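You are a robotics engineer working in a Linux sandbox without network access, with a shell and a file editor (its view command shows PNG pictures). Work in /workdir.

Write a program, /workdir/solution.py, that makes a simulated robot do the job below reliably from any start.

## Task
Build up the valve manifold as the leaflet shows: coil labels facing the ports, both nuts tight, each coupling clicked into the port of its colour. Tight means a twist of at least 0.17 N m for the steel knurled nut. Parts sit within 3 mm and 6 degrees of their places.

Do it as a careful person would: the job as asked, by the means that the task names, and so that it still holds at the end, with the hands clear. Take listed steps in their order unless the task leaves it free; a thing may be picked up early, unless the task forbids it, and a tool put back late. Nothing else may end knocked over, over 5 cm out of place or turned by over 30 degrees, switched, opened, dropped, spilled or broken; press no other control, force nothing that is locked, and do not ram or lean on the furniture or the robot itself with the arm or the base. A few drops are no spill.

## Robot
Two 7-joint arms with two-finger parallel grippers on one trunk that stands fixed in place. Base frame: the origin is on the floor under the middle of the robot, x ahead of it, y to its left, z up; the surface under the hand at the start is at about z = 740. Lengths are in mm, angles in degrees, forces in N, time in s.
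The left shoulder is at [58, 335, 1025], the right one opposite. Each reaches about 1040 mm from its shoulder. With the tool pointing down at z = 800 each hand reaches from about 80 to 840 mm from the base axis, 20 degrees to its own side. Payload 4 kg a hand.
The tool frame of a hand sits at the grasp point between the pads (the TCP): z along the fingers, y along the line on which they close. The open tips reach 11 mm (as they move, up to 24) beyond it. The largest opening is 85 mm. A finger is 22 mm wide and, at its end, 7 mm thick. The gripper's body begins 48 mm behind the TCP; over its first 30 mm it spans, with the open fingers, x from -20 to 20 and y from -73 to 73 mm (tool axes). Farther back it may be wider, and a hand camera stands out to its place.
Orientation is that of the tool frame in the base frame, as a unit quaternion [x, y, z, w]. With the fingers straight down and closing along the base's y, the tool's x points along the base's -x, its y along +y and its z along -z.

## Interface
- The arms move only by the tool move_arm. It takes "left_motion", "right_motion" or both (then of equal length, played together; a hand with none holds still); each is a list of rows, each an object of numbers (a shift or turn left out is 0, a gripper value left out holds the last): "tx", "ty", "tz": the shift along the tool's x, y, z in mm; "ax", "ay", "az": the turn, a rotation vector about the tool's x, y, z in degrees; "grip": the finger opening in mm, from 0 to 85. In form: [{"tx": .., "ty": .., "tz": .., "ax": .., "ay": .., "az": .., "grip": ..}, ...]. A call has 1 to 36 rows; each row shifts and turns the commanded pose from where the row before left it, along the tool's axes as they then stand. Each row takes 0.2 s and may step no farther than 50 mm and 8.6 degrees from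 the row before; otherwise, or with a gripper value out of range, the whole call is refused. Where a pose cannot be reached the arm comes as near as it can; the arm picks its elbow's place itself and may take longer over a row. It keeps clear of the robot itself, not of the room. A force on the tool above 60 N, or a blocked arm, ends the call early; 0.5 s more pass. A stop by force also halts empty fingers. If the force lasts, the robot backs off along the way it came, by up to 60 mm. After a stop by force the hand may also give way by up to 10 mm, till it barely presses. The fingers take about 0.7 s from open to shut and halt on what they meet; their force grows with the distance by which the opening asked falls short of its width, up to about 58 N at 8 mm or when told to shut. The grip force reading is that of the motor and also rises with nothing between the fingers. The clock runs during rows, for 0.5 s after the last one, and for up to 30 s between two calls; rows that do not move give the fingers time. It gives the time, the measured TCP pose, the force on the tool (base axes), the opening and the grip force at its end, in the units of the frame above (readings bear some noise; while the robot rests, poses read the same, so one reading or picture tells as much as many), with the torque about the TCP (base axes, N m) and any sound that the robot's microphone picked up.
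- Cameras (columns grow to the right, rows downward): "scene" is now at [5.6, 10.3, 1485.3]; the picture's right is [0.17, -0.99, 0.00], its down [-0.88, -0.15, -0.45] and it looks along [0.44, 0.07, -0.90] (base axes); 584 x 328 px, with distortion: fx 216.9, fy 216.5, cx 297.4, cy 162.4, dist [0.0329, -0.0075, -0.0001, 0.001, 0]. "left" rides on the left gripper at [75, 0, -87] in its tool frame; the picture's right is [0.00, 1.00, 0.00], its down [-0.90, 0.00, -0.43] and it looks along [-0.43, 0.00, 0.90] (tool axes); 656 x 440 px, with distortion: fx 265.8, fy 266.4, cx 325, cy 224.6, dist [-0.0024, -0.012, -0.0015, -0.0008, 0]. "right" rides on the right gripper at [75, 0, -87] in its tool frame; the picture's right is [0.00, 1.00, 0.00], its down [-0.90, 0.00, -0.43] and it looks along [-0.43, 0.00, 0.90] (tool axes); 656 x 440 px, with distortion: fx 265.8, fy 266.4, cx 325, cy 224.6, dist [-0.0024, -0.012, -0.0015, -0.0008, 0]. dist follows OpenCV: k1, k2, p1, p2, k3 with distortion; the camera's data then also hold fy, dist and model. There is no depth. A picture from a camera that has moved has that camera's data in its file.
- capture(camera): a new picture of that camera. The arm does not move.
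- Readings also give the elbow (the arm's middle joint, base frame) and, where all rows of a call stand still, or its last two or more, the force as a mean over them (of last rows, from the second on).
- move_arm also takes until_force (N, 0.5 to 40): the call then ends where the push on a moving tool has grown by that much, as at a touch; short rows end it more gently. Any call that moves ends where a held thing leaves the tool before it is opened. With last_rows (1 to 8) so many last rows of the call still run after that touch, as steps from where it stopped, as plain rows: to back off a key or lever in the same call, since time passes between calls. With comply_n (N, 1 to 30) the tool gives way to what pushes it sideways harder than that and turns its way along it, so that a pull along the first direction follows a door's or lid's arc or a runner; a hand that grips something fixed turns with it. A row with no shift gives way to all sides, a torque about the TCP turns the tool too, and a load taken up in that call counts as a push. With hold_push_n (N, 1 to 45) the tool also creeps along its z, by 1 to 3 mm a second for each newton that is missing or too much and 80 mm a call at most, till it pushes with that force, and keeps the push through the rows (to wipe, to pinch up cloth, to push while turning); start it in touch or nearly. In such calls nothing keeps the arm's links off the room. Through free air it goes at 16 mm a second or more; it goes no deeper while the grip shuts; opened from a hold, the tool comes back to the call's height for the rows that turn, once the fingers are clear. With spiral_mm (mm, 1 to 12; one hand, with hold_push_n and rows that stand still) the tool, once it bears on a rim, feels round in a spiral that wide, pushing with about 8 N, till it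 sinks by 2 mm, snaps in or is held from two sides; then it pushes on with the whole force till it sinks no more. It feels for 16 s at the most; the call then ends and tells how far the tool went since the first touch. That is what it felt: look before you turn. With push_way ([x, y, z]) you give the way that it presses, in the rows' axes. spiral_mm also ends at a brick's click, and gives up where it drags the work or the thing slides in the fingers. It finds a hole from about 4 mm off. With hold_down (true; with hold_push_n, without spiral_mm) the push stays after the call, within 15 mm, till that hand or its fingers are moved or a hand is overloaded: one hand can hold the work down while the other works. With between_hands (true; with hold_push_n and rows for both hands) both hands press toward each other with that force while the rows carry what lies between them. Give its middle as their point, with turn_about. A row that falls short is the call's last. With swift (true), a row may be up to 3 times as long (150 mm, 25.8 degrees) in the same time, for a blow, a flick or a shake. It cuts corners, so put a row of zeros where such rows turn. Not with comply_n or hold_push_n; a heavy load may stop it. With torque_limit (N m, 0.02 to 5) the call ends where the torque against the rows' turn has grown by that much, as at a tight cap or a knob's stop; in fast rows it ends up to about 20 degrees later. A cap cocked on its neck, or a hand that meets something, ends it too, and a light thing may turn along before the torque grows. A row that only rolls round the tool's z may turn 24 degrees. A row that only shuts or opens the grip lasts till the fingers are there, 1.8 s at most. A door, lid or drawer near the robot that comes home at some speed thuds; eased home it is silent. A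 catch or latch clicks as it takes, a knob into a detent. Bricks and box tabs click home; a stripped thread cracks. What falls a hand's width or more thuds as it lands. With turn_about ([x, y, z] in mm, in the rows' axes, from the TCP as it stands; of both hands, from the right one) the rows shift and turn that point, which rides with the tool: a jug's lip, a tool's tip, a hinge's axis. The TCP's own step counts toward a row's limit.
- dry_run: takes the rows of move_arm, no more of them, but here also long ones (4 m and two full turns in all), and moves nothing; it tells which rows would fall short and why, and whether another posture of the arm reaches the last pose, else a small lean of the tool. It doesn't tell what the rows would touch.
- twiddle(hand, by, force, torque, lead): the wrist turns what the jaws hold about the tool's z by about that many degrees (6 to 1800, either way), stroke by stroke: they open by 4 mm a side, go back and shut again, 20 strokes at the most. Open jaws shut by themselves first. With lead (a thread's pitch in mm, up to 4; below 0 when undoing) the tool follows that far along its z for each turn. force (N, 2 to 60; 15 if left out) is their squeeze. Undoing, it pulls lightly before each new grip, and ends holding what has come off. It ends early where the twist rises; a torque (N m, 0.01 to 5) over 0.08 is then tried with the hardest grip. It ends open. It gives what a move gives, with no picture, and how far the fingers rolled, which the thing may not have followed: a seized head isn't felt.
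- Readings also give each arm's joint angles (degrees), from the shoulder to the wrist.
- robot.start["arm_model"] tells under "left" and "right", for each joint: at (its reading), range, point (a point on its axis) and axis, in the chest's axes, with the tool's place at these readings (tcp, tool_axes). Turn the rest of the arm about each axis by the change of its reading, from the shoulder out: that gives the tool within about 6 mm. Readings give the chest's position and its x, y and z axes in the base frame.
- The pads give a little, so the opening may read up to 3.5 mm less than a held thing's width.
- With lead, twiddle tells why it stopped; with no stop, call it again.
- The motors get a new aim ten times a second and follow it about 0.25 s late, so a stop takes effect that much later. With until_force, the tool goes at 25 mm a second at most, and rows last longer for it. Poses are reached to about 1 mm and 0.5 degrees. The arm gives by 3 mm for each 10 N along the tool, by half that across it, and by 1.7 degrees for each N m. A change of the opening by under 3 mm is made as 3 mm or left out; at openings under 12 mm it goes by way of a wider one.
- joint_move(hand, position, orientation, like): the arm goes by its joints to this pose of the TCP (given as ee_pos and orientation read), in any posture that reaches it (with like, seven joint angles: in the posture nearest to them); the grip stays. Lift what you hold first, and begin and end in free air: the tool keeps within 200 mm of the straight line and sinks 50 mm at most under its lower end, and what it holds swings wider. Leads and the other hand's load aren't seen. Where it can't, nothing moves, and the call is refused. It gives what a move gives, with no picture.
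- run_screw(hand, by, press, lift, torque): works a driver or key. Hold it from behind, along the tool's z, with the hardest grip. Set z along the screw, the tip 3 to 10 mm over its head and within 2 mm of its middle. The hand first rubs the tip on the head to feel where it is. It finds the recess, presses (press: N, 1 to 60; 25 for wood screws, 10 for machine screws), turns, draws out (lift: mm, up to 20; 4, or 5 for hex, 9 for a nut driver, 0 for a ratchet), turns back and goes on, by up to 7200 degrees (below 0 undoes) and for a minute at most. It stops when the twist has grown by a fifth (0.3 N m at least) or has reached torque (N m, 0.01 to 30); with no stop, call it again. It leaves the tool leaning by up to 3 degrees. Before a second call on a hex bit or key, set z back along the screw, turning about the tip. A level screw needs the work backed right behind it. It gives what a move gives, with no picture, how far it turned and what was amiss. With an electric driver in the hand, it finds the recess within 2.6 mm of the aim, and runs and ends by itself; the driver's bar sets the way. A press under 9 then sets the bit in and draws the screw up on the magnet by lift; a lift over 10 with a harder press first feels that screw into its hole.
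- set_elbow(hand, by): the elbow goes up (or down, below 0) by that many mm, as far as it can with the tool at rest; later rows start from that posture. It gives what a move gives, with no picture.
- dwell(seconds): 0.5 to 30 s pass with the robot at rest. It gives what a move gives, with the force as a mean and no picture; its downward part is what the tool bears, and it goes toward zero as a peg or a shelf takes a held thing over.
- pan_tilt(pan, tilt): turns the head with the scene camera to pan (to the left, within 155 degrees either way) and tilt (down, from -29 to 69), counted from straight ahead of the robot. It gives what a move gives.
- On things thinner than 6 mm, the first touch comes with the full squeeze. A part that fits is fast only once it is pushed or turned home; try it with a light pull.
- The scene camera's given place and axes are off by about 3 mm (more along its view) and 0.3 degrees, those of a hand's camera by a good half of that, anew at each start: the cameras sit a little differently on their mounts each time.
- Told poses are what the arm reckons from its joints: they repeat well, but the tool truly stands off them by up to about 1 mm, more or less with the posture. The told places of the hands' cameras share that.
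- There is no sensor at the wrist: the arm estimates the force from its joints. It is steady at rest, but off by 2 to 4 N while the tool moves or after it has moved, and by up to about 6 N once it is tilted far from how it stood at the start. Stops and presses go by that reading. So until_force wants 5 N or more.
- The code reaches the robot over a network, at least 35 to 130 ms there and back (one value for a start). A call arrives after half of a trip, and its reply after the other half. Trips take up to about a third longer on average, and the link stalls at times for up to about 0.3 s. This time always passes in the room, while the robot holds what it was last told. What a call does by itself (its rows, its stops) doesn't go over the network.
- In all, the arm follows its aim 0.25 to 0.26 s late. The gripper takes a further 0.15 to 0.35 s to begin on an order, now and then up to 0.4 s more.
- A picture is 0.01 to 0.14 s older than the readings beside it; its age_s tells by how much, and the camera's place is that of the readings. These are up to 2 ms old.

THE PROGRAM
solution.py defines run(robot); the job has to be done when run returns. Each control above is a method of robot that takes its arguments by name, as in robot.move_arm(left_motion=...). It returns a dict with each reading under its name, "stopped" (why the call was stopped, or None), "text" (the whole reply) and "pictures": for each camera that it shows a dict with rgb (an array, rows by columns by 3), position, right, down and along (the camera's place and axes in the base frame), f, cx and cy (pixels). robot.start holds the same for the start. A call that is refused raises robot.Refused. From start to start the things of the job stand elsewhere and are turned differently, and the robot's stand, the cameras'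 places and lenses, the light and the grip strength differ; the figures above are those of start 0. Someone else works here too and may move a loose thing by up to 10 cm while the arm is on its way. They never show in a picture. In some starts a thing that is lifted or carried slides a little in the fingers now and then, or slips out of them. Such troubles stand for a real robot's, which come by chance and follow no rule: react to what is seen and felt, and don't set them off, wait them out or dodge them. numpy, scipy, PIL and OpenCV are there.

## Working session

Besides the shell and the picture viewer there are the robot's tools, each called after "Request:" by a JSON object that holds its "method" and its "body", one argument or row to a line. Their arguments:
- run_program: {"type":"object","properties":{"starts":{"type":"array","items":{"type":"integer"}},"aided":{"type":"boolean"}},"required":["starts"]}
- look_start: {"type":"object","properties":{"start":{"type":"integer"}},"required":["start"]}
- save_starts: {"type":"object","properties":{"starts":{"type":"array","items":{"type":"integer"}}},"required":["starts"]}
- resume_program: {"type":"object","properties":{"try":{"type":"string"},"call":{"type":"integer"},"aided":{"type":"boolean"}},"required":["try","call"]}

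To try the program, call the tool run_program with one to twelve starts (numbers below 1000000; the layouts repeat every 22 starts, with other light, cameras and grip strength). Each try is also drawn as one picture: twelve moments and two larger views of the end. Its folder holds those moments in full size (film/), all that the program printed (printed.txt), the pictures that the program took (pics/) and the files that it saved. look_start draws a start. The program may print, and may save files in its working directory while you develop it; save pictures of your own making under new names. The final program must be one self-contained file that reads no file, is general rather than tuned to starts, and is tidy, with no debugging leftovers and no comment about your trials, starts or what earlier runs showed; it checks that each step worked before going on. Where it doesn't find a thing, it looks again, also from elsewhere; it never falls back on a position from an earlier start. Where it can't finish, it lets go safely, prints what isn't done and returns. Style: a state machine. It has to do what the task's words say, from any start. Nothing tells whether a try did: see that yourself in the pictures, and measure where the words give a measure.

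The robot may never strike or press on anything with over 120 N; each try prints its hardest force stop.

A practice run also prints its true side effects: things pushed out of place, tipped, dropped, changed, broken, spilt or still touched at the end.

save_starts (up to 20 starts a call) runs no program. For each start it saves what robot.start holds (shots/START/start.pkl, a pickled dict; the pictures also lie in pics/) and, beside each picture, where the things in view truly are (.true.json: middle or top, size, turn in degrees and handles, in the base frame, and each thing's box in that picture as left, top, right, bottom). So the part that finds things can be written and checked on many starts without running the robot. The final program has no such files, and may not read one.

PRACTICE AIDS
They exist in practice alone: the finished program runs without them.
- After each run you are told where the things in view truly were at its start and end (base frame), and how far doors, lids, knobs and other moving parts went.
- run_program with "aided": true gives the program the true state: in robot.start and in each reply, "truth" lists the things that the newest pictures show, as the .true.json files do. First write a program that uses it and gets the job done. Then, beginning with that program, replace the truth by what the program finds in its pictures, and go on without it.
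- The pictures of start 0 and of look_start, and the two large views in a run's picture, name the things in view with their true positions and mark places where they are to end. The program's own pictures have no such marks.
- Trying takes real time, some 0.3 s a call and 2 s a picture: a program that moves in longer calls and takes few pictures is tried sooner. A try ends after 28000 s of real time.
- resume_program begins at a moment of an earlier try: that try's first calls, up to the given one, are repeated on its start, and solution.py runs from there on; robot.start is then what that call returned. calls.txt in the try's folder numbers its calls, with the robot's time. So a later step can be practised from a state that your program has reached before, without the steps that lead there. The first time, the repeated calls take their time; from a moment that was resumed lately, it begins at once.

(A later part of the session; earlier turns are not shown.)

```bash
cd /workdir && cat src/00_head.py src/10_geometry.py src/20_gripper.py src/30_parts.py
```

```text
"""Builds up the valve manifold: plungers, core tubes, coils, clamp bar, nuts, couplings."""
import re
from copy import copy
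from dataclasses import dataclass
from functools import cached_property, lru_cache
from itertools import permutations, product

import cv2
import numpy as np
from numpy.linalg import norm
from scipy.spatial import ConvexHull
from scipy.spatial.transform import Rotation

# ---------------------------------------------------------------- geometry
# Poses are 4 x 4 matrices; lengths are in mm, angles in degrees.

X, Y, Z = np.eye(3)


def shift(x=0.0, y=0.0, z=0.0):
    pose = np.eye(4)
    pose[:3, 3] = x, y, z
    return pose


def turn(rotvec):
    pose = np.eye(4)
    pose[:3, :3] = cv2.Rodrigues(np.radians(np.asarray(rotvec, float)))[0]
    return pose


def twist(step):
    """The pose of a shift (first three numbers) and a rotation vector (last three)."""
    return shift(*step[:3]) @ turn(step[3:])


def rotvec(pose):
    return Rotation.from_matrix(pose[:3, :3]).as_rotvec(degrees=True)


def inverse(pose):
    back = np.eye(4)
    back[:3, :3] = pose[:3, :3].T
    back[:3, 3] = -pose[:3, 3] @ pose[:3, :3]
    return back


def apply(pose, points):
    return np.asarray(points) @ pose[:3, :3].T + pose[:3, 3]


def unit(vectors):
    return vectors / (norm(vectors, axis=-1, keepdims=True) + 1e-12)


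def angle(a, b):
    return np.degrees(np.arccos(np.clip(unit(a) @ unit(b), -1, 1)))


def heading(vector):
    return np.degrees(np.arctan2(vector[1], vector[0]))


def wrap(degrees):
    return (degrees + 180) % 360 - 180


def gap(a, b):
    """The distance and the angle between two poses."""
    return norm(a[:3, 3] - b[:3, 3]), norm(rotvec(inverse(a) @ b))


def grid(*axes):
    return np.stack(np.meshgrid(*axes, indexing="ij"), -1).reshape(-1, len(axes)).astype(float)


def between(a, b, spacing):
    """Evenly spread points strictly between a and b."""
    count = max(1, int(round(norm(np.subtract(b, a)) / spacing)))
    return np.add(a, np.outer((np.arange(count) + 0.5) / count, np.subtract(b, a)))


class Shape:
    """A rigid thing: convex pieces for collision and occlusion, and the lines that a camera sees of it."""

    def __init__(self, spacing=2.0):
        self.spacing = spacing
        self.corners = []                     # per piece
        self.planes = np.zeros((0, 4))        # outward, piece after piece
        self.first_plane = []
        self.skin = np.zeros((0, 3))          # points along the edges of the pieces
        self.lines = np.zeros((0, 4, 3))      # point, tangent and the normals of the two faces that meet there
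        self.barrels = np.zeros((0, 4))       # point on an axis along z, radius

    def prism(self, low, high):
        """Adds the convex piece between two polygons with matching corners."""
        low, high = np.asarray(low, float), np.asarray(high, float)
        self.corners.append(np.vstack([low, high]))
        self.first_plane.append(len(self.planes))
        self.planes = np.vstack([self.planes, np.unique(ConvexHull(self.corners[-1]).equations.round(5), axis=0)])
        sides = [*zip(low, high), *zip(low, np.roll(low, 1, 0)), *zip(high, np.roll(high, 1, 0))]
        self.skin = np.vstack([self.skin, low, high] + [between(a, b, 2 * self.spacing) for a, b in sides
                                                        if norm(a - b) > 2 * self.spacing])
        self.middle = (self.skin.min(0) + self.skin.max(0)) / 2
        self.extent = self.skin.max(0) - self.middle
        self.reach = norm(self.skin - self.middle, axis=1).max()
        return self

    def block(self, xs, ys, zs):
        ring = [(xs[0], ys[0]), (xs[1], ys[0]), (xs[1], ys[1]), (xs[0], ys[1])]
        return self.prism(*[[(x, y, z) for x, y in ring] for z in zs])

    def outline(self, radius, at, half):
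        """Points and outward normals round a rectangle with rounded corners; half is its straight part."""
        count = 4 * max(2, int(round(np.pi * radius / 2 / self.spacing)))
        turns = (np.arange(count) + 0.5) * 2 * np.pi / count
        normals = np.stack([np.cos(turns), np.sin(turns), 0 * turns], 1)
        points = radius * normals + np.sign(normals) * (*half, 0)
        for out, along in ((X, Y), (-X, Y), (Y, X), (-Y, X)):
            length = along[:2] @ half
            if length:
                side = between(-length * along, length * along, self.spacing) + out * (abs(out[:2] @ half) + radius)
                points, normals = np.vstack([points, side]), np.vstack([normals, np.tile(out, (len(side), 1))])
        return points + (*at, 0), normals

    def add_lines(self, points, tangents, one_face, other_face):
        self.lines = np.vstack([self.lines, np.stack(np.broadcast_arrays(points, tangents, one_face, other_face), 1)])

    def circle(self, radius, z, at=(0, 0), facing=1):
        """Adds a hole's rim or a printed ring on a face that looks up (1) or down (-1)."""
        points, normals = self.outline(radius, at, (0, 0))
        self.add_lines(points + z * Z, np.cross(Z, normals), facing * Z, facing * Z)
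        return self

    def post(self, radius, zs, at=(0, 0), half=(0, 0), bevel=0.0, rims=(-1, 1)):
        """Adds a cylinder along z or, with half, a box with rounded upright edges."""
        turns = (np.arange(12) + 0.5) * np.pi / 6
        ways = np.stack([np.cos(turns), np.sin(turns), 0 * turns], 1)
        ring = radius * ways + np.sign(ways) * (*half, 0) + (*at, 0)
        self.prism(ring + zs[0] * Z, ring + zs[1] * Z)
        points, normals = self.outline(radius - bevel, at, half)
        for facing in rims:
            self.add_lines(points + (zs[facing > 0] - facing * bevel) * Z, np.cross(Z, normals), facing * Z, normals)
        for axis in np.unique(grid([-1, 1], [-1, 1]) * half + at, axis=0):
            along = between((*axis, zs[0] + 2 * bevel), (*axis, zs[1] - 2 * bevel), self.spacing)
            self.barrels = np.vstack([self.barrels, np.c_[along, np.full(len(along), radius)]])
        return self

    def distance(self, points):
        """How far the points lie outside the shape (a little less near its corners)."""
        heights = points @ self.planes[:, :3].T + self.planes[:, 3]
        return np.maximum.reduceat(heights, self.first_plane, axis=1).min(1)

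    def hides(self, points, eye, grow):
        """Which points the shape, grown by so many mm, hides from the eye."""
        start = self.planes[:, :3] @ eye + self.planes[:, 3] - grow
        rate = (points - eye) @ self.planes[:, :3].T + 1e-9
        hit = -start / rate
        enter = np.maximum.reduceat(np.where(rate < 0, hit, 0), self.first_plane, axis=1)
        leave = np.minimum.reduceat(np.where(rate > 0, hit, 1), self.first_plane, axis=1)
        return (enter < leave).any(1)

    def contour(self, eye):
        """The points and tangents of the lines seen from the eye."""
        points, tangents, one_face, other_face = self.lines.transpose(1, 0, 2)
        front = np.maximum(((eye - points) * one_face).sum(1), ((eye - points) * other_face).sum(1)) > 0
        axis, radius = self.barrels[:, :3], self.barrels[:, 3:]
        toward = (eye - axis) * (1, 1, 0)
        near = radius / (norm(toward, axis=1, keepdims=True) + 1e-9)
        side = np.cross(Z, unit(toward)) * radius * np.sqrt(np.maximum(0, 1 - near ** 2))
        middle, outside = axis + unit(toward) * radius * near, near[:, 0] < 1
        points = np.vstack([points[front], (middle + side)[outside], (middle - side)[outside]])
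        tangents = np.vstack([tangents[front], np.tile(Z, (2 * outside.sum(), 1))])
        shown = ~self.hides(points, eye, -0.5)
        return points[shown], tangents[shown]


class Body:
    """A shape at a pose."""

    def __init__(self, shape, pose):
        self.shape, self.pose = shape, pose

    @property
    def middle(self):
        return apply(self.pose, self.shape.middle)

    @property
    def lowest(self):
        return (self.shape.skin @ self.pose[2, :3]).min() + self.pose[2, 3]

    def distance(self, points):
        return self.shape.distance(apply(inverse(self.pose), points))

    def hides(self, points, eye, grow=1.0):
        rays, off = points - eye, self.middle - eye
        close = (rays @ off) ** 2 > (off @ off - (self.shape.reach + grow) ** 2) * np.einsum("ij,ij->i", rays, rays)
        if close.any():
            back = inverse(self.pose)
            close[close] = self.shape.hides(apply(back, points[close]), apply(back, eye), grow)
        return close

    def overlaps(self, other):
        return min(self.clearance([other], 0), other.distance(self.middle[None])[0]) < -2.5

    def clearance(self, others, enough=15.0):
        """The distance to the nearest of the other bodies, up to enough."""
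        least = enough
        for other in others:
            if norm(other.middle - self.middle) < self.shape.reach + other.shape.reach + least:
                for a, b in ((self, other), (other, self)):
                    points = apply(inverse(b.pose) @ a.pose, a.shape.skin)
                    points = points[(np.abs(points - b.shape.middle) < b.shape.extent + least).all(1)]
                    if len(points):
                        least = min(least, b.shape.distance(points).min())
        return least


# ---------------------------------------------------------------- the gripper

DOWN = turn(180 * Y)                                                  # fingers straight down
MOUNT = shift(75, 0, -87.3) @ turn(-25.5 * Y) @ turn(90 * Z)          # a hand's camera, as drawn
PAD_HALF_WIDTH = 11.0
OPEN = 85.0


def tip_reach(opening):
    """How far the finger tips stand beyond the TCP; their links swing them forward as they shut."""
    return 10.6 + np.sqrt(57.5 ** 2 - (opening / 2 - 5.5) ** 2) - 44.0


@lru_cache(maxsize=None)
def gripper_shape(opening):
    tip, inner = tip_reach(opening), opening / 2
    shape = Shape(spacing=2.5)
    for side in (-1, 1):
        for width, profile in (
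                (PAD_HALF_WIDTH, [(inner, tip), (inner + 7, tip), (inner + 7, tip - 37), (inner, tip - 37)]),
                (10, [(inner + 7, tip - 6), (inner + 11.5, tip - 6), (inner + 14, tip - 37), (inner + 7, tip - 37)]),
                (20, [(inner, tip - 36), (inner + 14, tip - 35), (inner + 31, tip - 42), (67, tip - 85), (67, -96),
                      (4, -96)])):
            shape.prism(*[[(x, side * y, z) for y, z in profile] for x in (-width, width)])
    shape.spacing = 5.0
    shape.block((-20, 20), (-30, 30), (-96, -48)).post(41, (-310, -92), rims=())
    shape.block((-54, -30), (-19, 19), (-120, -77)).block((58, 104), (-16, 16), (-125, -77))
    return shape.block((38, 93), (-50, 50), (-160, -130))


@lru_cache(maxsize=None)
def finger_shape(opening):
    """The part of the gripper that hides things from its own camera."""
    shape = Shape(spacing=5.0)
    for corners in gripper_shape(opening).corners[:7]:
        shape.prism(*np.split(corners, 2))
    return shape


def pad_shape(opening):
    """The two pads, with the edges that the hand's camera sees."""
    tip, inner = tip_reach(opening), opening / 2
    shape = Shape()
    for side in (-1, 1):
        shape.block((-PAD_HALF_WIDTH, PAD_HALF_WIDTH), (side * inner, side * (inner + 6.5)), (tip - 37.4, tip - 2.5))
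        for edge in (((-11, 0, -7), (-11, 0, -36)), ((11, 6.5, -5), (11, 6.5, -36)), ((-5, 0, 0), (5, 0, 0)),
                     ((-11, 0.8, -37.3), (-11, 2.6, -37.3)), ((11, 2, -37.4), (11, 5.5, -37.4)),
                     ((10.2, 1, -2.5), (10.2, 5.5, -2.5))):
            a, b = np.add(edge, (0, inner, tip)) * (1, side, 1)
            shape.add_lines(np.linspace(a, b, 6), unit(b - a), X, X)
    return shape


# ---------------------------------------------------------------- the things on the bench
# A part's frame has its origin in the middle of its foot and z up, as the part is fitted.
# The manifold's frame has its origin on top of the block, in the middle seat, and x from the ports to the seats.

BLOCK_HEIGHT = 30.0
STATIONS = (54.0, 0.0, -54.0)       # y of the seats and ports
PORT_X = -44.0
STUDS = (98.0, -98.0)
THREAD_PITCH = 1.0
PORT_COLOURS = ("green", "red", "blue")
ROUND = tuple(range(0, 360, 15))
UPRIGHT = 0 * Y


@dataclass(eq=False)
class Kind:
    name: str
    shape: Shape
    colour: str
    count: int
    spins: tuple                    # turns about z that leave it the same
    tumbles: tuple = (UPRIGHT,)     # rotation vectors of the ways it can rest, the usual one first
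    widths: tuple = ()              # (axis, width) across which it can be gripped
    grip_height: float = 0.0
    grip_offsets: tuple = (0,)      # along x
    skews: tuple = ()               # sideways leans of the hand with which it can still be fetched from afar
    ends: tuple = ()                # (height, width) of thin ends by which it can be fetched out of a tight spot
    finger_floor: float = 0.0       # the fingers stay above this height of the upright part
    lead_in: float = 0.0            # how far above its place it first meets the assembly
    marks: tuple = ()               # (colour, points) that tell which way round it is

    @cached_property
    def rests(self):
        """Its poses at rest on the plane z = 0, over the origin."""
        poses = [turn(tumble) @ shift(z=-self.shape.middle[2]) for tumble in self.tumbles]
        return [shift(z=-apply(pose, self.shape.skin)[:, 2].min()) @ pose for pose in poses]

    def period(self, pose):
        """The least turn about the vertical that leaves it the same in this pose."""
        return 360 // len(self.spins) if abs(pose[2, 2]) > 0.9 else 360


def block_shape():
    shape = Shape(2.5).post(3, (-BLOCK_HEIGHT, 0), at=(-22, 0), half=(43, 112), rims=(1,))
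    for y in STATIONS:
        shape.circle(11.85, 0, (PORT_X, y)).circle(6.6, 0, (PORT_X, y)).circle(12.4, 0, (0, y))
    return shape.block((-53, 9), (-141, 141), (-BLOCK_HEIGHT, -25)).block((-29, -15), (-135, 135), (-25, -20))


def coil_shape():
    shape = Shape().post(4.4, (0, 36), half=(11.6, 13.6), bevel=0.3).circle(7.75, 36).circle(7.75, 0, facing=-1)
    return shape.post(1, (8, 28), at=(0, 19), half=(9, 2)).block((-8, 8), (22, 31), (15, 21))


def bar_shape():
    shape = Shape(2.5).post(5, (0, 12), half=(105, 8), bevel=0.3)
    for x in STATIONS:
        shape.circle(8.6, 12, (x, 0))
    for x in STUDS:
        shape.circle(4.1, 12, (x, 0))
    return shape


def leaflet_shape():
    """The leaflet on its stand, from the middle of its lower edge; it leans back along x."""
    shape = Shape(6.0).prism(*[[(0, y, 0), (148, y, 264), (195, y, 0)] for y in (-210, 210)])
    slope = unit(np.array([148, 0, 262]))
    for inset in (0, 8):            # the sheet's edge and the printed frame
        corners = [2 * Z + (150 + up * (150 - inset)) * slope + side * (210 - inset) * Y
                   for up, side in ((-1, -1), (-1, 1), (1, 1), (1, -1))]
        for a, b in zip(corners, np.roll(corners, 1, 0)):
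            shape.add_lines(between(a, b, 6.0), unit(b - a), Z - 2 * X, Z - 2 * X)
    return shape


def nut_shape():
    return Shape().post(7, (0, 5.5), rims=(-1,)).post(11.7, (5.5, 17), bevel=0.3).circle(3, 17).circle(3, 0, facing=-1)


def coupling_shape():
    shape = Shape(1.5).post(4, (0, 12), bevel=0.4, rims=(-1,)).post(8, (12, 33.3), bevel=0.3)
    return shape.post(2.6, (33.3, 39), rims=()).post(3.2, (39, 45), bevel=0.4, rims=(1,))


BLOCK = block_shape()
STUD = Shape(2.5).post(5.4, (0, 34.5)).post(3, (34.5, 58), bevel=0.3, rims=(1,))
LEAFLET = leaflet_shape()
HOLDER_POCKETS = grid((-48, 0, 48), (-22, 22), (5,))

HOLDER = Kind("parts holder", Shape(3.0).post(6, (0, 18), half=(66, 34), bevel=0.3), "slate", 1, (0, 180))
PLUNGER = Kind("plunger", Shape().post(4, (0, 2.5), rims=(-1,)).post(4.9, (2.5, 36), bevel=0.4), "steel", 3, ROUND,
               tumbles=(UPRIGHT, 90 * Y), widths=((Y, 10), (Z, 36)), grip_height=20, finger_floor=16, lead_in=14,
               marks=(("black", grid([0], (-1.5, 0, 1.5), [1])),))
TUBE = Kind("core tube", Shape().post(10.9, (0, 5), bevel=0.3).post(7.3, (5, 50), bevel=0.6, rims=(1,)), "brass", 3, ROUND,
            tumbles=(UPRIGHT, 94.6 * Y, 180 * Y), widths=((Y, 14.7),), grip_height=31, finger_floor=23, lead_in=27)
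COIL = Kind("coil", coil_shape(), "black", 3, (0,),
            tumbles=(UPRIGHT, 90 * X, 90 * Y), widths=((X, 32), (Z, 36)), grip_height=18, finger_floor=22, lead_in=45,
            skews=(8, 15, 22), marks=(("brass", grid((-6, 0, 6), (25, 28), [18])),))
BAR = Kind("clamp bar", bar_shape(), "red", 1, (0, 180), tumbles=(UPRIGHT, 90 * X), widths=((Y, 26),),
           grip_height=6, grip_offsets=(0, -20, 20, -40, 40), skews=(6, 12), finger_floor=2, lead_in=22)
NUT = Kind("nut", nut_shape(), "steel", 2, ROUND,
           tumbles=(UPRIGHT, 180 * Y, 90 * Y), widths=((Y, 23.2),), grip_height=10, finger_floor=2.5, lead_in=4)
COUPLINGS = [Kind(f"{colour} coupling", coupling_shape(), colour, 1, ROUND,
                  tumbles=(90 * Y,), widths=((Y, 16), (Z, 45)), grip_height=20, finger_floor=13, lead_in=3.5,
                  ends=((-1, 8), (46, 7))) for colour in PORT_COLOURS]
KINDS = (HOLDER, BAR, COIL, TUBE, *COUPLINGS, NUT, PLUNGER)         # the plainest to see first


class Thing(Body):
    def __init__(self, kind, pose):
        super().__init__(kind.shape, pose)
        self.kind = kind
        self.match = 0.0            # how well it agreed with the pictures
        self.fitted = False

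    def play(self, sideways, upward, spin):
        """Its freedom while it rests on something."""
        return Play([self], shift(*self.middle), (sideways, sideways, upward, 0, 0, spin * (self.kind.period(self.pose) > 20)))
```

```bash
cd /workdir && cat src/40_vision.py src/45_bench.py
```

```text
# ---------------------------------------------------------------- pictures and model fitting

EDGE_WAYS = 8
COLOURS = {     # least and most of: hue, saturation and brightness with the bench as white, and mm to the next edge
    "red": ((-20, 0.35, 0.15, 0), (15, 1, 9, 999)),
    "green": ((100, 0.25, 0.15, 0), (165, 1, 9, 999)),
    "blue": ((200, 0.38, 0.15, 0), (245, 1, 9, 999)),
    "brass": ((28, 0.35, 0.15, 0), (58, 1, 9, 999)),
    "slate": ((195, 0.1, 0.2, 0), (245, 0.38, 9, 999)),
    "black": ((-60, 0, 0, 0), (300, 0.4, 0.48, 999)),
    "steel": ((-60, 0, 0, 0), (300, 0.2, 9, 7))}


def rows_and_columns(pixels):
    return np.intp(pixels.imag + 0.5), np.intp(pixels.real + 0.5)


class View:
    """A picture of a hand's camera, with the pose of the hand that took it."""

    def __init__(self, picture, camera, tool, opening, load=None):
        self.camera, self.tool, self.rgb = camera, tool, np.ascontiguousarray(picture["rgb"], np.uint8)
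        self.focal = np.array([picture["f"], picture.get("fy", picture["f"])])
        self.centre = complex(picture["cx"], picture["cy"])
        self.lens = np.asarray(picture.get("dist", np.zeros(5)), float)
        self.hand = [Body(finger_shape(round(opening)), tool)]          # and what it holds
        if load:
            self.hand.append(Body(load.shape, tool @ load.pose))

    @property
    def pose(self):
        return self.tool @ self.camera.pose

    @property
    def eye(self):
        return self.pose[:3, 3]

    @cached_property
    def smooth(self):
        return cv2.GaussianBlur(self.rgb.astype(np.float32), (0, 0), 0.8)

    @cached_property
    def grey(self):
        """The colour of the bench in this picture."""
        samples = self.smooth[::4, ::4].reshape(-1, 3)
        brightness = samples.mean(1)
        plain = (brightness > 0.35 * np.percentile(brightness, 80)) & (np.ptp(samples, axis=1) < 0.3 * brightness)
        return np.median(samples[plain] if plain.any() else samples, 0) + 1

    @cached_property
    def edge_distances(self):
        """For each direction of edges, how far each pixel is from one, in quarter pixels."""
        dx, dy = cv2.Sobel(self.smooth, cv2.CV_32F, 1, 0), cv2.Sobel(self.smooth, cv2.CV_32F, 0, 1)
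        xx, yy, xy = (np.einsum("ijk,ijk->ij", a, b) for a, b in ((dx, dx), (dy, dy), (dx, dy)))
        strength = np.sqrt(xx + yy)
        strength *= 20 / max(np.median(strength[::3, ::3]), 5)
        way = np.arctan2(*(cv2.GaussianBlur(part, (0, 0), 0.7) for part in (2 * xy, xx - yy))) / 2
        edges = cv2.Canny(np.int16(strength * np.cos(way)), np.int16(strength * np.sin(way)), 40, 80, L2gradient=True) > 0
        blanks = (~edges | (np.abs(np.cos(way - k * np.pi / EDGE_WAYS)) < 0.92) for k in range(EDGE_WAYS))
        return np.uint8([np.minimum(255, 4 * cv2.distanceTransform(np.uint8(blank), cv2.DIST_L2, 3)) for blank in blanks])

    def project(self, points):
        """The pixels of points, as complex numbers: column + row * j."""
        back = inverse(self.pose)
        x, y, depth = back[:3, :3] @ points.reshape(-1, 3).T + back[:3, 3:]
        depth = np.maximum(depth, 0.5 * np.hypot(x, y))
        x, y = x / depth, y / depth
        k1, k2, p1, p2, k3 = self.lens
        r2 = x * x + y * y
        bend = 1 + r2 * (k1 + r2 * (k2 + r2 * k3)) + 2 * p1 * y + 2 * p2 * x
        pixels = (x * bend + p2 * r2) * self.focal[0] + (y * bend + p1 * r2) * (1j * self.focal[1]) + self.centre
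        return pixels.reshape(points.shape[:-1])

    def scale(self, point):
        """Pixels per mm at the point."""
        return self.focal[0] / max(50, apply(inverse(self.pose), point)[2])

    def within(self, pixels, border=4):
        row, column = np.divide(self.rgb.shape[:2], 2)
        return (np.abs(pixels.real - column) < column - border) & (np.abs(pixels.imag - row) < row - border)

    def unhidden(self, points, others, but=None):
        """Which points are in the picture, and behind neither the hand nor the other bodies."""
        seen, eye = self.within(self.project(points)), self.eye
        for body in (*self.hand, *others):
            if body is not but and seen.any():
                seen[seen] = ~body.hides(points[seen], eye)
        return seen

    def colours(self, points):
        """For each colour, at which points the picture has it."""
        rows, columns = rows_and_columns(self.project(points))
        hue, saturation, brightness = cv2.cvtColor(self.smooth[None, rows, columns] / self.grey, cv2.COLOR_RGB2HSV)[0].T
        to_edge = self.edge_distances.min(0)[rows, columns] / 4 * norm(points - self.eye, axis=1) / self.focal[0]
        looks = np.stack([(hue + 60) % 360 - 60, saturation, brightness, to_edge])
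        return np.array([((looks >= np.c_[list(least)]) & (looks <= np.c_[list(most)])).all(0) for least, most in COLOURS.values()])

    def contour(self, body, others):
        """The body's visible lines: points in its own frame, their pixels and the normals there."""
        local, tangents = body.shape.contour(apply(inverse(body.pose), self.eye))
        seen = self.unhidden(apply(body.pose, local), others, but=body)
        local, tangents = local[seen], tangents[seen]
        pixels = self.project(apply(body.pose, local))
        along = self.project(apply(body.pose, local + 0.2 * tangents)) - pixels
        return local, pixels, 1j * np.exp(1j * np.angle(along))

    def shows(self, body, others):
        """Whether most of the body is in sight."""
        return self.within(self.project(body.middle), 20) and self.unhidden(apply(body.pose, body.shape.skin), others).mean() > 0.7

    def edge_hits(self, body, others, shifts, slack):
        """For each shift of the body, how many points of its contour lie on edges, and how many are in view."""
        local, _, normals = self.contour(body, others)
        stride = 1 + len(local) // 80 if len(shifts) > 1 else 1
        pixels = self.project(apply(body.pose, local[::stride]) + shifts[:, None])
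        ways = np.intp(np.round(np.angle(normals[::stride]) * EDGE_WAYS / np.pi)) % EDGE_WAYS
        seen = self.within(pixels)
        miss = self.edge_distances[(ways, *rows_and_columns(pixels * seen))] / (4 * np.hypot(2, slack * self.scale(body.middle)))
        weights = 1 / np.sqrt(np.bincount(ways)[ways] + 3)          # long straight sides don't outvote the ends
        weights *= len(local) / (weights.sum() + 1e-9)
        return (seen * np.maximum(0, 1 - miss * miss)) @ weights, seen @ weights

    def nearest_edges(self, pixels, normals, reach):
        """For each contour point, the offset of the edge that goes best with it, and a weight."""
        offsets = np.arange(-reach - 1, reach + 1.1, 0.5)
        spots = pixels[:, None] + normals[:, None] * np.add.outer((-1.5j, 0, 1.5j), offsets).ravel()
        values = cv2.remap(self.smooth, np.float32(spots.real), np.float32(spots.imag), cv2.INTER_LINEAR,
                           borderMode=cv2.BORDER_REPLICATE).reshape(len(pixels), 3, len(offsets), 3).mean(1)
        strength, offsets = norm(values[:, 2:] - values[:, :-2], axis=2), offsets[2:-2]
        before, here, after = strength[:, :-2], strength[:, 1:-1], strength[:, 2:]
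        merit = (here >= before) * (here > after) * np.sqrt(here) * np.exp(-(offsets / reach) ** 2)
        pick = np.arange(len(pixels)), merit.argmax(1)
        bend = np.minimum(before[pick] - 2 * here[pick] + after[pick], -1e-6)
        found = offsets[pick[1]] + np.clip(0.25 * (before[pick] - after[pick]) / bend, -0.25, 0.25)
        return found, (merit[pick] > 0) * here[pick] ** 2 / (here[pick] ** 2 + 5.0 ** 2)


def best_views(views, point, others, count=6):
    """The nearest views that have the point in plain sight."""
    clear = [view for view in views if view.within(view.project(point), 15) and view.unhidden(point[None], others)[0]]
    return sorted(clear, key=lambda view: norm(view.eye - point))[:count]


def support(body, views, others, shifts=np.zeros((1, 3)), slack=0.5):
    """For each shift of the body, the share of its contour that lies within about slack mm of an edge."""
    hits, seen = np.sum([np.zeros((2, len(shifts)))] + [view.edge_hits(body, others, shifts, slack) for view in views], 0)
    return hits / (seen + 10)


def sharpness(body, views, others):
    """The share of the body's contour that lies on edges to within a part of a pixel."""
    contours = [(view, *view.contour(body, others)[1:]) for view in views]
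    found = [view.nearest_edges(pixels, normals, 2) for view, pixels, normals in contours if len(pixels)]
    offsets, weights = np.hstack(found + [np.zeros((2, 5))])
    return (weights * np.exp(-(offsets / 0.7) ** 2)).mean()


def colour_shares(points, views, others):
    """For each colour and point, the share of the views that show it there, the near ones counting most."""
    votes, voters = np.zeros((len(COLOURS), len(points))), np.zeros(len(points))
    for view in views:
        seen = view.unhidden(points, others)
        if seen.any():
            weight = (300 / norm(points[seen] - view.eye, axis=1)) ** 2
            votes[:, seen] += weight * view.colours(points[seen])
            voters[seen] += weight
    return dict(zip(COLOURS, votes / (voters + 0.1)))


class Play:
    """The freedom of some bodies to move as one: likely shifts and turns along the axes of a frame."""

    def __init__(self, bodies, frame, spread):
        self.bodies, self.frame = bodies, frame
        self.ways = np.diag(spread)[np.nonzero(spread)]
        self.poses = [inverse(frame) @ body.pose for body in bodies]

    def take_up(self, amounts):
        moved = self.frame @ twist(amounts @ self.ways)
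        for body, pose in zip(self.bodies, self.poses):
            body.pose = moved @ pose


def adjust(plays, sightings, others, reaches):
    """Takes up the plays till, for each sighting (view, body), the body's contour lies on the picture's edges."""
    ends = np.cumsum([len(play.ways) for play in plays])
    amounts = np.zeros(ends[-1])

    def motion(amounts):
        for play, share in zip(plays, np.split(amounts, ends)):
            play.take_up(share)
        return np.concatenate([((view.project(apply(body.pose, local)) - pixels) / normals).real
                               for view, body, local, pixels, normals in contours])

    for reach in reaches:
        contours = [(view, body, *view.contour(body, others)) for view, body in sightings]
        contours = [contour for contour in contours if len(contour[-1])]
        if not contours:
            return
        wanted, trust = np.hstack([view.nearest_edges(pixels, normals, reach) for view, _, _, pixels, normals in contours])
        rates = np.stack([motion(amounts + 0.01 * way) / 0.01 for way in np.eye(len(amounts))], 1)
        step = np.zeros(len(amounts))
        for scale in np.geomspace(reach, 0.4 + reach / 5, 6):
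            weighted = rates.T * trust / (1 + ((wanted - rates @ step) / scale) ** 2) ** 2
            step = np.linalg.solve(weighted @ rates + np.eye(len(step)), weighted @ wanted - amounts)
        amounts += step
        motion(amounts)


# ---------------------------------------------------------------- what is on the bench

CELL = 3.0                          # of the grids on which things are sought
PROBE_HEIGHT = 6.0                  # each part is solid at this height, however it lies
WORK_AREA = (290, -680), (900, 400)
POOR_MATCH, FAIR_MATCH, GOOD_MATCH = 0.3, 0.42, 0.52        # shares of a thing's contour that lie on edges


def calibrate(camera, views, opening):
    """Sets the camera's place on its hand from where it sees the pads."""
    pads, views = Body(pad_shape(opening), np.eye(4)), [copy(view) for view in views]
    for view in views:
        view.tool, view.hand = np.eye(4), []
    shifts = grid(*[np.arange(-9, 9.1, 1.5)] * 3)
    camera.pose = shift(*-shifts[support(pads, views, (), shifts, slack=1).argmax()]) @ camera.pose
    adjust([Play([camera], camera.pose, (3, 3, 3, 0, 0, 0.05))], list(product(views, [pads])), (), (3, 2, 2))
    return support(pads, views, ())[0]


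def patches(cells, mask):
    """The cells of each connected patch of the mask."""
    count, labels = cv2.connectedComponents(np.uint8(mask))
    cells, labels = cells[mask], labels[mask]
    return [cells[labels == label] for label in range(1, count)]


def footprint(body):
    """A filter that averages over the cells well inside a body that rests at the origin."""
    span = np.arange(-(body.shape.reach // CELL), body.shape.reach // CELL + 1) * CELL
    inside = body.distance(grid(span, span, [PROBE_HEIGHT + 0.5])) < -0.9
    return inside.reshape(len(span), -1) / inside.sum()


def marking(thing, views, others):
    """The credit for a thing's marks, where the views show them."""
    return sum(0.2 * colour_shares(apply(thing.pose, points), views, others)[colour].mean() for colour, points in thing.kind.marks)


class Bench:
    """What is known of the bench, the manifold and the parts."""

    def __init__(self):
        self.height, self.wall = 740.0, 490.0
        self.manifold, self.ports = [], {}
        self.leaflet = []
        self.area = WORK_AREA
        self.things = []

    def obstacles(self, but=None):
        return [body for body in self.manifold + self.leaflet + self.things if body is not but]

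    def loose(self):
        return [thing for thing in self.things if not thing.fitted and thing.kind is not HOLDER]

    def missing(self):
        return [kind for kind in KINDS for _ in range(kind.count - sum(thing.kind is kind for thing in self.things))]

    def has_room_for(self, thing):
        in_pocket = thing.kind is PLUNGER and abs(thing.lowest - self.height - HOLDER_POCKETS[0, 2]) < 1
        return not any(thing.overlaps(body) for body in self.obstacles() if not (in_pocket and body.shape is HOLDER.shape))

    def colour_maps(self, views, area, height):
        """A grid over the area at that height, and for each colour the share of views that show it in each cell."""
        xs, ys = (np.arange(low, high, CELL) for low, high in zip(*area))
        cells = grid(xs, ys, [self.height + height])
        shares = colour_shares(cells, views, self.obstacles())
        return cells.reshape(len(xs), -1, 3), {colour: share.reshape(len(xs), -1) for colour, share in shares.items()}

    def find_manifold(self, views):
        """Looks for the three coloured rings in a row."""
        cells, shares = self.colour_maps(views, WORK_AREA, BLOCK_HEIGHT)
        spots = [[(patch.mean(0), colour) for patch in patches(cells, cv2.blur(shares[colour], (7, 7)) > 0.3)]
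                 for colour in PORT_COLOURS]
        found = []
        for trio in product(*spots):
            for row in permutations(trio):
                (left, middle, right), colours = zip(*row)
                if abs(norm(left - right) - 2 * STATIONS[0]) < 12 and norm(left + right - 2 * middle) < 16:
                    block = Body(BLOCK, shift(*middle) @ turn((heading(left - right) - 90) * Z) @ shift(-PORT_X))
                    near = best_views(views, middle, (), 8)
                    adjust([Play([block], block.pose, (4, 4, 4, 0, 0, 3))], list(product(near, [block])), (), (5, 3, 2))
                    found.append((support(block, near, ())[0], block, colours))
        score, block, colours = max(found, key=lambda entry: entry[0], default=(0, None, None))
        if score > 0.55:
            self.manifold = [block] + [Body(STUD, block.pose @ shift(y=y)) for y in STUDS]
            self.ports = dict(zip(colours, STATIONS))
            self.height, self.wall = block.pose[2, 3] - BLOCK_HEIGHT, block.pose[1, 3] + 700
            self.area = block.pose[:2, 3] + (-380, -520), block.pose[:2, 3] + (260, 540)

    def find_leaflet(self, views):
        """It stands behind the manifold."""
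        middle = self.manifold[0].pose @ shift(215, 0, -BLOCK_HEIGHT)
        near = sorted(views, key=lambda view: norm((view.eye - middle[:3, 3]) * (1, 0.5, 1)))[:10]
        shifts, found = grid(np.arange(-100, 101, 3), np.arange(-160, 161, 5), [0]), []
        for spin in np.arange(-21, 21.1, 1.5):
            leaflet = Body(LEAFLET, middle @ turn(spin * Z))
            scores = support(leaflet, near, (), shifts, slack=3)
            found.append((scores.max(), Body(LEAFLET, shift(*shifts[scores.argmax()]) @ leaflet.pose)))
        score, leaflet = max(found, key=lambda entry: entry[0])
        self.leaflet = [leaflet] * bool(score > FAIR_MATCH)

    def guesses(self, kind, rest, views, cells, share):
        """Likely poses of things that rest in this way, the best first: the colour is right and the outline meets edges."""
        period, spots = kind.period(rest), []
        tiles = cells[..., 0] // 36 * 1000 + cells[..., 1] // 36
        for spin in np.linspace(0, period, max(1, period // (3 if kind.shape.reach > 60 else 15)), endpoint=False):
            stance = turn(spin * Z) @ rest
            covered = cv2.filter2D(share, -1, footprint(Thing(kind, stance))) > (0.7 if kind.colour == "steel" else 0.45)
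            spots += [(stance, cells[covered & (tiles == tile)] - PROBE_HEIGHT * Z) for tile in np.unique(tiles[covered])]
        if kind is PLUNGER and rest is kind.rests[0]:
            spots += [(rest, pocket[None]) for holder in self.things if holder.kind is HOLDER
                      for pocket in apply(holder.pose, HOLDER_POCKETS)]
        near = lru_cache(None)(lambda *place: best_views(views, np.array(place), (), 4))
        found = []
        for stance, places in spots:
            middle = np.round(places.mean(0) / 12) * 12
            scores = support(Thing(kind, shift(*middle) @ stance), near(*middle), (), places - middle, slack=2.5)
            found.append((scores.max(), Thing(kind, shift(*places[scores.argmax()]) @ stance)))
        return [thing for score, thing in sorted(found, key=lambda entry: -entry[0]) if score > 0.3]

    def settle(self, thing, views):
        """Fits the place and heading of a thing at rest to the views, and notes how well it matches them.

        The arms' reckonings differ a little, so it is fitted for each camera by itself, that of the first view last."""
        others, matches = self.obstacles(but=thing), []
        for camera in reversed(dict.fromkeys(view.camera for view in views)):
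            own = [view for view in views if view.camera is camera]
            adjust([thing.play(3, 0, 8)], list(product(own, [thing])), others, (4, 3, 2))
            matches += [support(thing, own, others)[0]] * len(own)
        thing.match = np.mean(matches or 0) + marking(thing, views, others)

    def candidates(self, kind, views, cells, share):
        """Things of a kind that the views seem to show, the best match first."""
        wanted, found = self.missing().count(kind), []
        for rest in kind.rests:
            guesses = self.guesses(kind, rest, views, cells, share)
            for _ in range(wanted + 3):
                if not guesses or sum(thing.match > GOOD_MATCH for thing in found) >= wanted:
                    break
                rivals = [thing for thing in guesses if norm(thing.middle - guesses[0].middle) < 20][:8]
                for thing in rivals:
                    self.settle(thing, best_views(views, thing.middle, ()))
                best = max(rivals, key=lambda thing: thing.match)
                found += [best] * self.has_room_for(best)
                guesses = [thing for thing in guesses[1:] if not thing.overlaps(best)]
            if sum(thing.match > GOOD_MATCH for thing in found) >= wanted:
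                break
        return sorted(found, key=lambda thing: -thing.match)

    def seek(self, views, area, least_match):
        """Adds the missing things that the views show, and returns those that are worth a closer look."""
        cells, shares = self.colour_maps(views, area, PROBE_HEIGHT)
        doubts = []
        for kind in dict.fromkeys(self.missing()):
            if kind.colour == "steel":
                cells, shares = self.colour_maps(views, area, PROBE_HEIGHT)
            for thing in self.candidates(kind, views, cells, shares[kind.colour]):
                if kind in self.missing() and self.has_room_for(thing):
                    (self.things if thing.match > least_match else doubts).append(thing)
        return sorted((thing for thing in doubts if thing.match > POOR_MATCH), key=lambda thing: -thing.match)

    def review(self, view, point):
        """Fits the things round the point afresh; those that are no longer there are taken off the list and returned."""
        gone, shifts = [], grid(np.arange(-4, 4.1), np.arange(-4, 4.1), [0])
        for thing in self.things:
            others = self.obstacles(but=thing)
            if not thing.fitted and thing.distance(point[None])[0] < 150 and view.shows(thing, others):
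                thing.pose = shift(*shifts[support(thing, [view], others, shifts, slack=1).argmax()]) @ thing.pose
                self.settle(thing, [view])
                gone += [thing] * bool(thing.match < POOR_MATCH)
        self.things = [thing for thing in self.things if thing not in gone]
        return gone

    def pinpoint(self, thing, views):
        """Fits a thing to close views of one camera; tells whether it lies the way round that it seemed to."""
        others, rivals = self.obstacles(but=thing), [thing]
        if thing.kind.spins is ROUND and abs(thing.pose[2, 2]) < 0.05:
            rivals.append(Thing(thing.kind, thing.pose @ shift(*2 * thing.shape.middle) @ turn(180 * X)))
        for rival in rivals:
            adjust([rival.play(1.5, 0.5, 3)], list(product(views, [rival])), others, (3, 2, 2))
        best = max(rivals, key=lambda rival: sharpness(rival, views, others) + marking(rival, views, others))
        thing.pose = best.pose
        return best is thing

    def as_seen(self, pose, view):
        """A pose on the manifold, corrected by where this view shows the manifold."""
        bodies = [copy(body) for body in self.manifold]
        adjust([Play(bodies, shift(*pose[:3, 3]), (1.5, 1.5, 1, 0.1, 0.1, 0.2))], list(product([view], bodies)),
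               bodies + self.things, (4, 3, 2))
        change = bodies[0].pose @ inverse(self.manifold[0].pose)
        return shift(*apply(change, pose[:3, 3])) @ turn(heading(change[:3, 0]) * Z) @ shift(*-pose[:3, 3]) @ pose
```

```bash
cd /workdir && cat src/50_arm.py src/55_travel.py
```

```text
# ---------------------------------------------------------------- the arms

ROW_KEYS = ("tx", "ty", "tz", "ax", "ay", "az")
ROW_TURN = 8.2
MOST_ROWS = 36
MOST_STRAIN = 4.5
TOUCH = 12.0                        # N


class Hitch(Exception):
    """A step did not go as planned."""


def lean_and_spin(pose):
    """A tool's orientation as a spin about the vertical followed by a lean (a level rotation vector)."""
    lean = unit(np.cross(-Z, pose[:3, 2])) * angle(-Z, pose[:3, 2])
    return lean, heading((turn(-lean) @ pose @ DOWN)[:3, 0])


def tool_pose(position, lean, spin):
    return shift(*position) @ turn(lean) @ turn(spin * Z) @ DOWN


def straight(start, goal, step):
    """Poses along the straight way from start to goal, each at most one row from the last."""
    move, rotation = goal[:3, 3] - start[:3, 3], rotvec(inverse(start) @ goal)
    count = int(max(1, np.ceil(norm(move) / step), np.ceil(norm(rotation) / ROW_TURN)))
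    return [shift(*move * k / count) @ start @ turn(rotation * k / count) for k in range(1, count + 1)]


class Kinematics:
    """Foresees an arm's postures. With all joints at zero it stands straight up; they twist and bend by turns."""

    SWIVELS = np.radians([0, -12, 12, -25, 25, -40, 40])[:, None]

    def __init__(self, model, chest):
        self.chest = chest
        self.at, self.limits, self.points, self.axes = (np.array(model[key], float)
                                                        for key in ("at", "range", "point", "axis"))
        self.limits[[3, 5], 0] = 8            # elbow and wrist stay bent
        self.tool = shift(*model["tcp"])
        self.tool[:3, :3] = Rotation.from_matrix(np.transpose(model["tool_axes"])).as_matrix()
        self.shoulder = apply(chest, self.points[1])
        self.upper, self.fore, self.hand = norm(np.diff([*self.points[[1, 3, 5]], model["tcp"]], axis=0), axis=1)
        self.upright, rates, _ = self.forward(np.zeros(7))
        self.signs = np.sign(rates[3:].sum(0))
        self.lane = [-np.inf, np.inf]         # the range of y that elbow, wrist and tool keep to

    def forward(self, joints):
        """The tool's pose, its rates of change with the joints, and the places of elbow, wrist and tool."""
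        frame, points, axes = self.chest, [], []
        for point, axis, change in zip(self.points, self.axes, joints - self.at):
            points.append(apply(frame, point))
            axes.append(frame[:3, :3] @ axis)
            link = turn(axis * change)
            link[:3, 3] = point - link[:3, :3] @ point
            frame = frame @ link
        tool = frame @ self.tool
        rates = np.vstack([np.radians(np.cross(axes, tool[:3, 3] - points)).T, np.transpose(axes)])
        return tool, rates, np.array([points[3], points[5], tool[:3, 3]])

    def stray(self, places):
        """How far elbow, wrist and tool lie outside the arm's lane. The elbow, which is hard to foresee,
        keeps further in, and off the neck."""
        stray = np.maximum(self.lane[0] - places[..., 1], places[..., 1] - self.lane[1])
        stray[..., 0] = np.maximum(stray[..., 0] + 30, 200 - norm(places[..., 0, :2], axis=-1))
        return stray

    def follow(self, joints, poses):
        """The joints after these poses, each reached with the least joint motion; None if the arm would bind."""
        tool, rates, places = self.forward(joints)
        leeway = np.maximum(0, self.stray(places) + 3)
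        low, high = np.minimum(self.limits[:, 0] + 4, joints - 1), np.maximum(self.limits[:, 1] - 4, joints + 1)
        for pose in poses:
            before = joints
            for _ in range(3):
                error = np.r_[pose[:3, 3] - tool[:3, 3], rotvec(pose @ inverse(tool))]
                if norm(error) < 0.5:
                    break
                joints = joints + rates.T @ np.linalg.solve(rates @ rates.T + 1e-4 * np.eye(6), error)
                tool, rates, places = self.forward(joints)
            if (joints < low).any() or (joints > high).any() or np.abs(joints - before).max() > 14:
                return None
            if places[0, 2] < self.shoulder[2] or (self.stray(places) > leeway).any():
                return None
        return joints

    def strain(self, joints):
        """How awkward postures are: near a joint's end, stretched, with a straight wrist or a swung elbow."""
        spare = np.minimum(joints - self.limits[:, 0], self.limits[:, 1] - joints)
        return ((np.maximum(0, (22, 20, 22, 12, 22, 14, 20) - spare) ** 2).sum(-1) / 40
                + (np.maximum(0, (12, 32, 32) - joints[..., 1::2]) ** 2).sum(-1) / 70 + (joints[..., 2] / 75) ** 2)

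    def wrist(self, pose):
        """Where the wrist is, from the shoulder."""
        return pose[:3, 3] - self.hand * pose[:3, 2] - self.shoulder

    def raised(self, joints, pose, height):
        """The joints after going straight up from a pose; None if the arm would bind."""
        return self.follow(joints, straight(pose, shift(z=height) @ pose, 20))

    def posture(self, pose):
        """The strain and the joints of the easiest posture with the elbow up; the strain is inf out of reach."""
        wrist = self.wrist(pose)
        span, out = norm(wrist), unit(wrist)
        if not 260 < span < self.upper + self.fore - 5:
            return np.inf, None
        along = (self.upper ** 2 + span ** 2 - self.fore ** 2) / (2 * span)
        up = unit(Z - out * out[2])
        bulge = up * np.cos(self.SWIVELS) + np.cross(out, up) * np.sin(self.SWIVELS)
        elbow = along * out + np.sqrt(self.upper ** 2 - along ** 2) * bulge
        hinge = np.cross(bulge, out)
        upper, fore = (np.stack([np.cross(hinge, z), hinge, z], -1) for z in (unit(elbow), unit(wrist - elbow)))
        hand = fore.transpose(0, 2, 1) @ pose[:3, :3] @ self.upright[:3, :3].T
        joints = np.c_[twist_bend_twist(upper), [angle(elbow[0], wrist - elbow[0])] * len(elbow), twist_bend_twist(hand)]
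        joints = wrap(joints * self.signs)
        stray = self.stray(np.stack(np.broadcast_arrays(self.shoulder + elbow, self.shoulder + wrist, pose[:3, 3]), 1))
        strain = self.strain(joints) + (np.maximum(0, stray + 28) ** 2).sum(1) / 60
        return strain.min(), joints[strain.argmin()]


def twist_bend_twist(frames):
    return np.degrees([np.arctan2(frames[:, 1, 2], frames[:, 0, 2]), np.arccos(np.clip(frames[:, 2, 2], -1, 1)),
                       np.arctan2(frames[:, 2, 1], -frames[:, 2, 0])]).T


class Link:
    """The robot, and its newest readings."""

    def __init__(self, robot):
        self.robot, self.readings = robot, dict(robot.start)

    def call(self, control, **arguments):
        try:
            reply = getattr(self.robot, control)(**arguments)
        except self.robot.Refused as refusal:
            raise Hitch(f"{control} was refused: {refusal}") from None
        self.readings.update(reply)
        return reply


class Arm:
    def __init__(self, link, name):
        self.link, self.name = link, name
        chest = shift(*link.readings["chest position"])
        chest[:3, :3] = np.transpose(link.readings["chest axes"])
        self.kinematics = Kinematics(link.readings["arm_model"][name], chest)
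        self.side = np.sign(self.kinematics.shoulder[1])
        self.camera = Body(None, MOUNT)        # in the tool's frame
        self.aim = self.pose                   # where the rows given so far have sent the tool

    def reading(self, what):
        return np.array(self.link.readings[f"{self.name}_{what}"], float)

    @property
    def pose(self):
        pose = shift(*self.reading("ee_pos"))
        pose[:3, :3] = Rotation.from_quat(self.reading("orientation")).as_matrix()
        return pose

    @property
    def joints(self):
        return self.reading("joint angles")

    @property
    def opening(self):
        return float(np.clip(self.reading("opening"), 0, OPEN + 1))

    def play(self, rows, **options):
        return self.link.call("move_arm", **{f"{self.name}_motion": rows}, **options)

    def follow(self, poses, grip=None, **options):
        """Sends the tool through the poses; returns why it was stopped, or None."""
        rows = []
        for pose in poses:
            step, self.aim = inverse(self.aim) @ pose, pose
            rows.append(dict(zip(ROW_KEYS, np.r_[step[:3, 3], rotvec(step)].round(4).tolist())))
        if grip is not None:
            rows[0]["grip"] = float(grip)
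        for first in range(0, len(rows), MOST_ROWS):
            stopped = self.play(rows[first:first + MOST_ROWS], **options)["stopped"]
            if stopped:
                self.aim = self.pose
                return stopped
        return None

    def glide(self, poses, **options):
        """Moves through free air and comes to rest. The joints stick a little, so a small miss is only half believed."""
        stopped = self.follow(poses + poses[-1:], **options)
        if stopped:
            raise Hitch(f"the {self.name} hand was stopped: {stopped}")
        miss = inverse(self.aim) @ self.pose
        miss = np.r_[miss[:3, 3], rotvec(miss)]
        self.aim = self.aim @ twist(miss * (0.5 if norm(miss) < 2 else 1))

    def move(self, goal, step=25.0, **options):
        self.glide(straight(self.aim, goal, step), **options)

    def lift(self, height):
        self.move(shift(z=height) @ self.aim, step=12)

    def lower(self, goal, step):
        """Goes over the goal and down to it, or till the hand touches something; returns how far short it stays."""
        above = shift(z=self.aim[2, 3] - goal[2, 3]) @ goal
        stopped = self.follow(straight(self.aim, above, step) + straight(above, goal, step), until_force=TOUCH)
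        if stopped and "as much as was asked" not in stopped:
            raise Hitch(f"the {self.name} hand was stopped: {stopped}")
        return self.pose[2, 3] - goal[2, 3]

    def bear_down(self, force, rows):
        """Pushes along the tool, giving way sideways; returns what the robot tells of it."""
        return self.play([{"tz": 0.0}] * rows, hold_push_n=force, comply_n=2)["text"]

    def twiddle(self, degrees, torque):
        """Turns a nut down; returns how far the fingers rolled, and whether its twist rose to the torque."""
        text = self.link.call("twiddle", hand=self.name, by=float(degrees), torque=torque, lead=THREAD_PITCH)["text"]
        self.aim = self.pose
        rolled = re.search(r"fingers rolled: (-?[\d.]+)", text)
        return float(rolled[1]) if rolled else 0.0, "rose to the torque" in text

    def swing(self, goal, joints):
        """Goes by the joints, into the given posture."""
        reply = self.link.call("joint_move", hand=self.name, position=goal[:3, 3].tolist(), like=joints.tolist(),
                               orientation=Rotation.from_matrix(goal[:3, :3]).as_quat().tolist())
        self.aim = self.pose
        if reply["stopped"]:
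            raise Hitch(f"the {self.name} hand was stopped: {reply['stopped']}")

    def grip(self, opening):
        self.play([{"grip": float(np.clip(opening, 0, OPEN))}])

    def look(self, load=None):
        picture = self.link.call("capture", camera=self.name)["pictures"][self.name]
        return View(picture, self.camera, self.pose, self.opening, load)


# ---------------------------------------------------------------- getting about

class Pilot:
    """Takes a hand from place to place, clear of what is on the bench, while the other one waits aside."""

    HEADROOM = 20.0

    def __init__(self, arms, bench):
        self.arms, self.bench = arms, bench
        self.mark_lanes()

    def mark_lanes(self):
        """Keeps each arm off the other's berth, and the left one off the wall."""
        for arm in self.arms:
            arm.kinematics.lane = [-340, self.bench.wall - 90] if arm.side > 0 else [-850, 140]

    def berth(self, arm):
        """Where the hand waits."""
        place = (420, 350) if arm.side > 0 else (380, -590)
        return tool_pose((*place, self.bench.height + 270), 0 * Z, 150 * arm.side)

    def park(self, arm):
        if gap(arm.pose, self.berth(arm))[0] > 20:
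            self.cross(arm, self.berth(arm))

    def travel(self, arm, pose, height=0.0, load=None, grip=None):
        """Brings the tool to that height over the pose, in a posture in which it can go on down.

        load is what it holds, as a body in the tool's frame."""
        for other in self.arms:
            if other is not arm:
                self.park(other)
        self.cross(arm, pose, height, load, grip)
        goal = shift(z=height) @ pose
        if max(gap(arm.pose, goal)) > 2.5:
            arm.move(goal)
        if max(gap(arm.pose, goal)) > 4:
            raise Hitch(f"the {arm.name} hand falls short of its goal")

    def is_clear(self, arm, poses, load=None, margin=HEADROOM):
        carried = [Body(gripper_shape(OPEN if arm.opening > 55 else 55), np.eye(4)), Body(gripper_shape(10), np.eye(4))]
        obstacles = self.bench.obstacles()
        for pose, body in product(poses, carried + [load] * bool(load)):
            moved = Body(body.shape, pose @ body.pose)
            if moved.lowest < self.bench.height + margin or moved.clearance(obstacles, margin) < margin:
                return False
        return True

    def cross(self, arm, pose, height=0.0, load=None, grip=None):
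        kinematics, goal = arm.kinematics, shift(z=height) @ pose
        strain, posture = kinematics.posture(pose)
        posture = kinematics.raised(posture, pose, height) if strain < 2 * MOST_STRAIN else None
        if posture is None:
            raise Hitch(f"the {arm.name} hand can't reach its goal")
        for route in self.routes(arm, goal, load):
            joints = kinematics.follow(arm.joints, route + straight(goal, pose, 20))
            if joints is not None and kinematics.strain(joints) < strain + 1:
                return arm.glide(route, grip=grip)
        return self.change_posture(arm, goal, posture, load, grip)

    def routes(self, arm, goal, load):
        """Ways up, across and down, no higher than need be: the hand spinning the short way, then the long way."""
        (lean, spin), (end_lean, end_spin) = lean_and_spin(arm.aim), lean_and_spin(goal)
        start, across = arm.aim[:3, 3] * (1, 1, 0), (goal[:3, 3] - arm.aim[:3, 3]) * (1, 1, 0)
        short = wrap(end_spin - spin)
        for swing in (short, short - 360 * np.sign(short)):
            count = int(max(norm(across) / (35 if load else 45), (abs(swing) + norm(end_lean - lean)) / ROW_TURN)) + 1
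            for height in max(arm.aim[2, 3], goal[2, 3]) + np.arange(0, 140, 20):
                level = [tool_pose(start + k * across + height * Z, lean + k * (end_lean - lean), spin + k * swing)
                         for k in np.linspace(0, 1, count + 1)]
                if self.is_clear(arm, level[1:-1], load):
                    yield straight(arm.aim, level[0], 30) + level[1:] + level[-1:] + straight(level[-1], goal, 30)
                    break

    def climb(self, arm, joints, pose):
        """The way up from a pose, drawing a stretched arm in, and the joints at its top."""
        way = [pose]
        while pose[2, 3] < self.bench.height + 230:
            wrist = arm.kinematics.wrist(pose)
            pose = shift(*20 * Z - unit(wrist * (1, 1, 0)) * 10 * (norm(wrist) > 680)) @ pose
            higher = arm.kinematics.follow(joints, [pose])
            if higher is None:
                break
            joints = higher
            way.append(pose)
        return way, joints

    def change_posture(self, arm, goal, posture, load, grip):
        """Goes up, swings by the joints (past a pose near the shoulder if need be) and comes down."""
        up, first = self.climb(arm, arm.joints, arm.aim)
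        down, last = self.climb(arm, posture, goal)
        near = tool_pose((440, 220 * arm.side, self.bench.height + 270), 0 * Z, 160 * arm.side)
        arm.glide(up, grip=grip)
        sweep, _, places = map(np.array, zip(*map(arm.kinematics.forward, np.linspace(first, last, 25))))
        sag, stray = sweep[[0, -1], 2, 3].min() - sweep[:, 2, 3].min(), arm.kinematics.stray(places).max(1)
        if sag > 40 or stray.max() > max(0, stray[0] + 3) or not self.is_clear(arm, sweep, load):
            arm.swing(near, arm.kinematics.posture(near)[1])
        arm.swing(down[-1], last)
        arm.glide(down[::-1])

    def vantage(self, arm, point, distance):
        """The least leaning pose from which the arm's camera sees the point past its fingers, or None."""
        bearing = heading(point - arm.kinematics.shoulder)
        for lean in (0, 15, 30, 45):
            facing = tool_pose(point, apply(turn(bearing * Z), -lean * Y), bearing + 30 * arm.side)
            pose = facing @ shift(*-MOUNT[:3, 3] - distance * unit(Z - 0.27 * X))
            if arm.kinematics.posture(pose)[0] < 1.5 and self.is_clear(arm, [pose]):
                return pose
        return None

    def look_over(self, points, distance=255.0):
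        """Pictures of the points, each taken by the arm on its side."""
        views = []
        for arm in self.arms:
            poses = [self.vantage(arm, point, distance) for point in points if (point[1] > 0) == (arm.side > 0)]
            poses = [pose for pose in poses if pose is not None]
            while poses:
                self.travel(arm, poses.pop(np.argmin([gap(arm.aim, pose)[0] for pose in poses])), grip=OPEN)
                views.append(arm.look())
        return views
```

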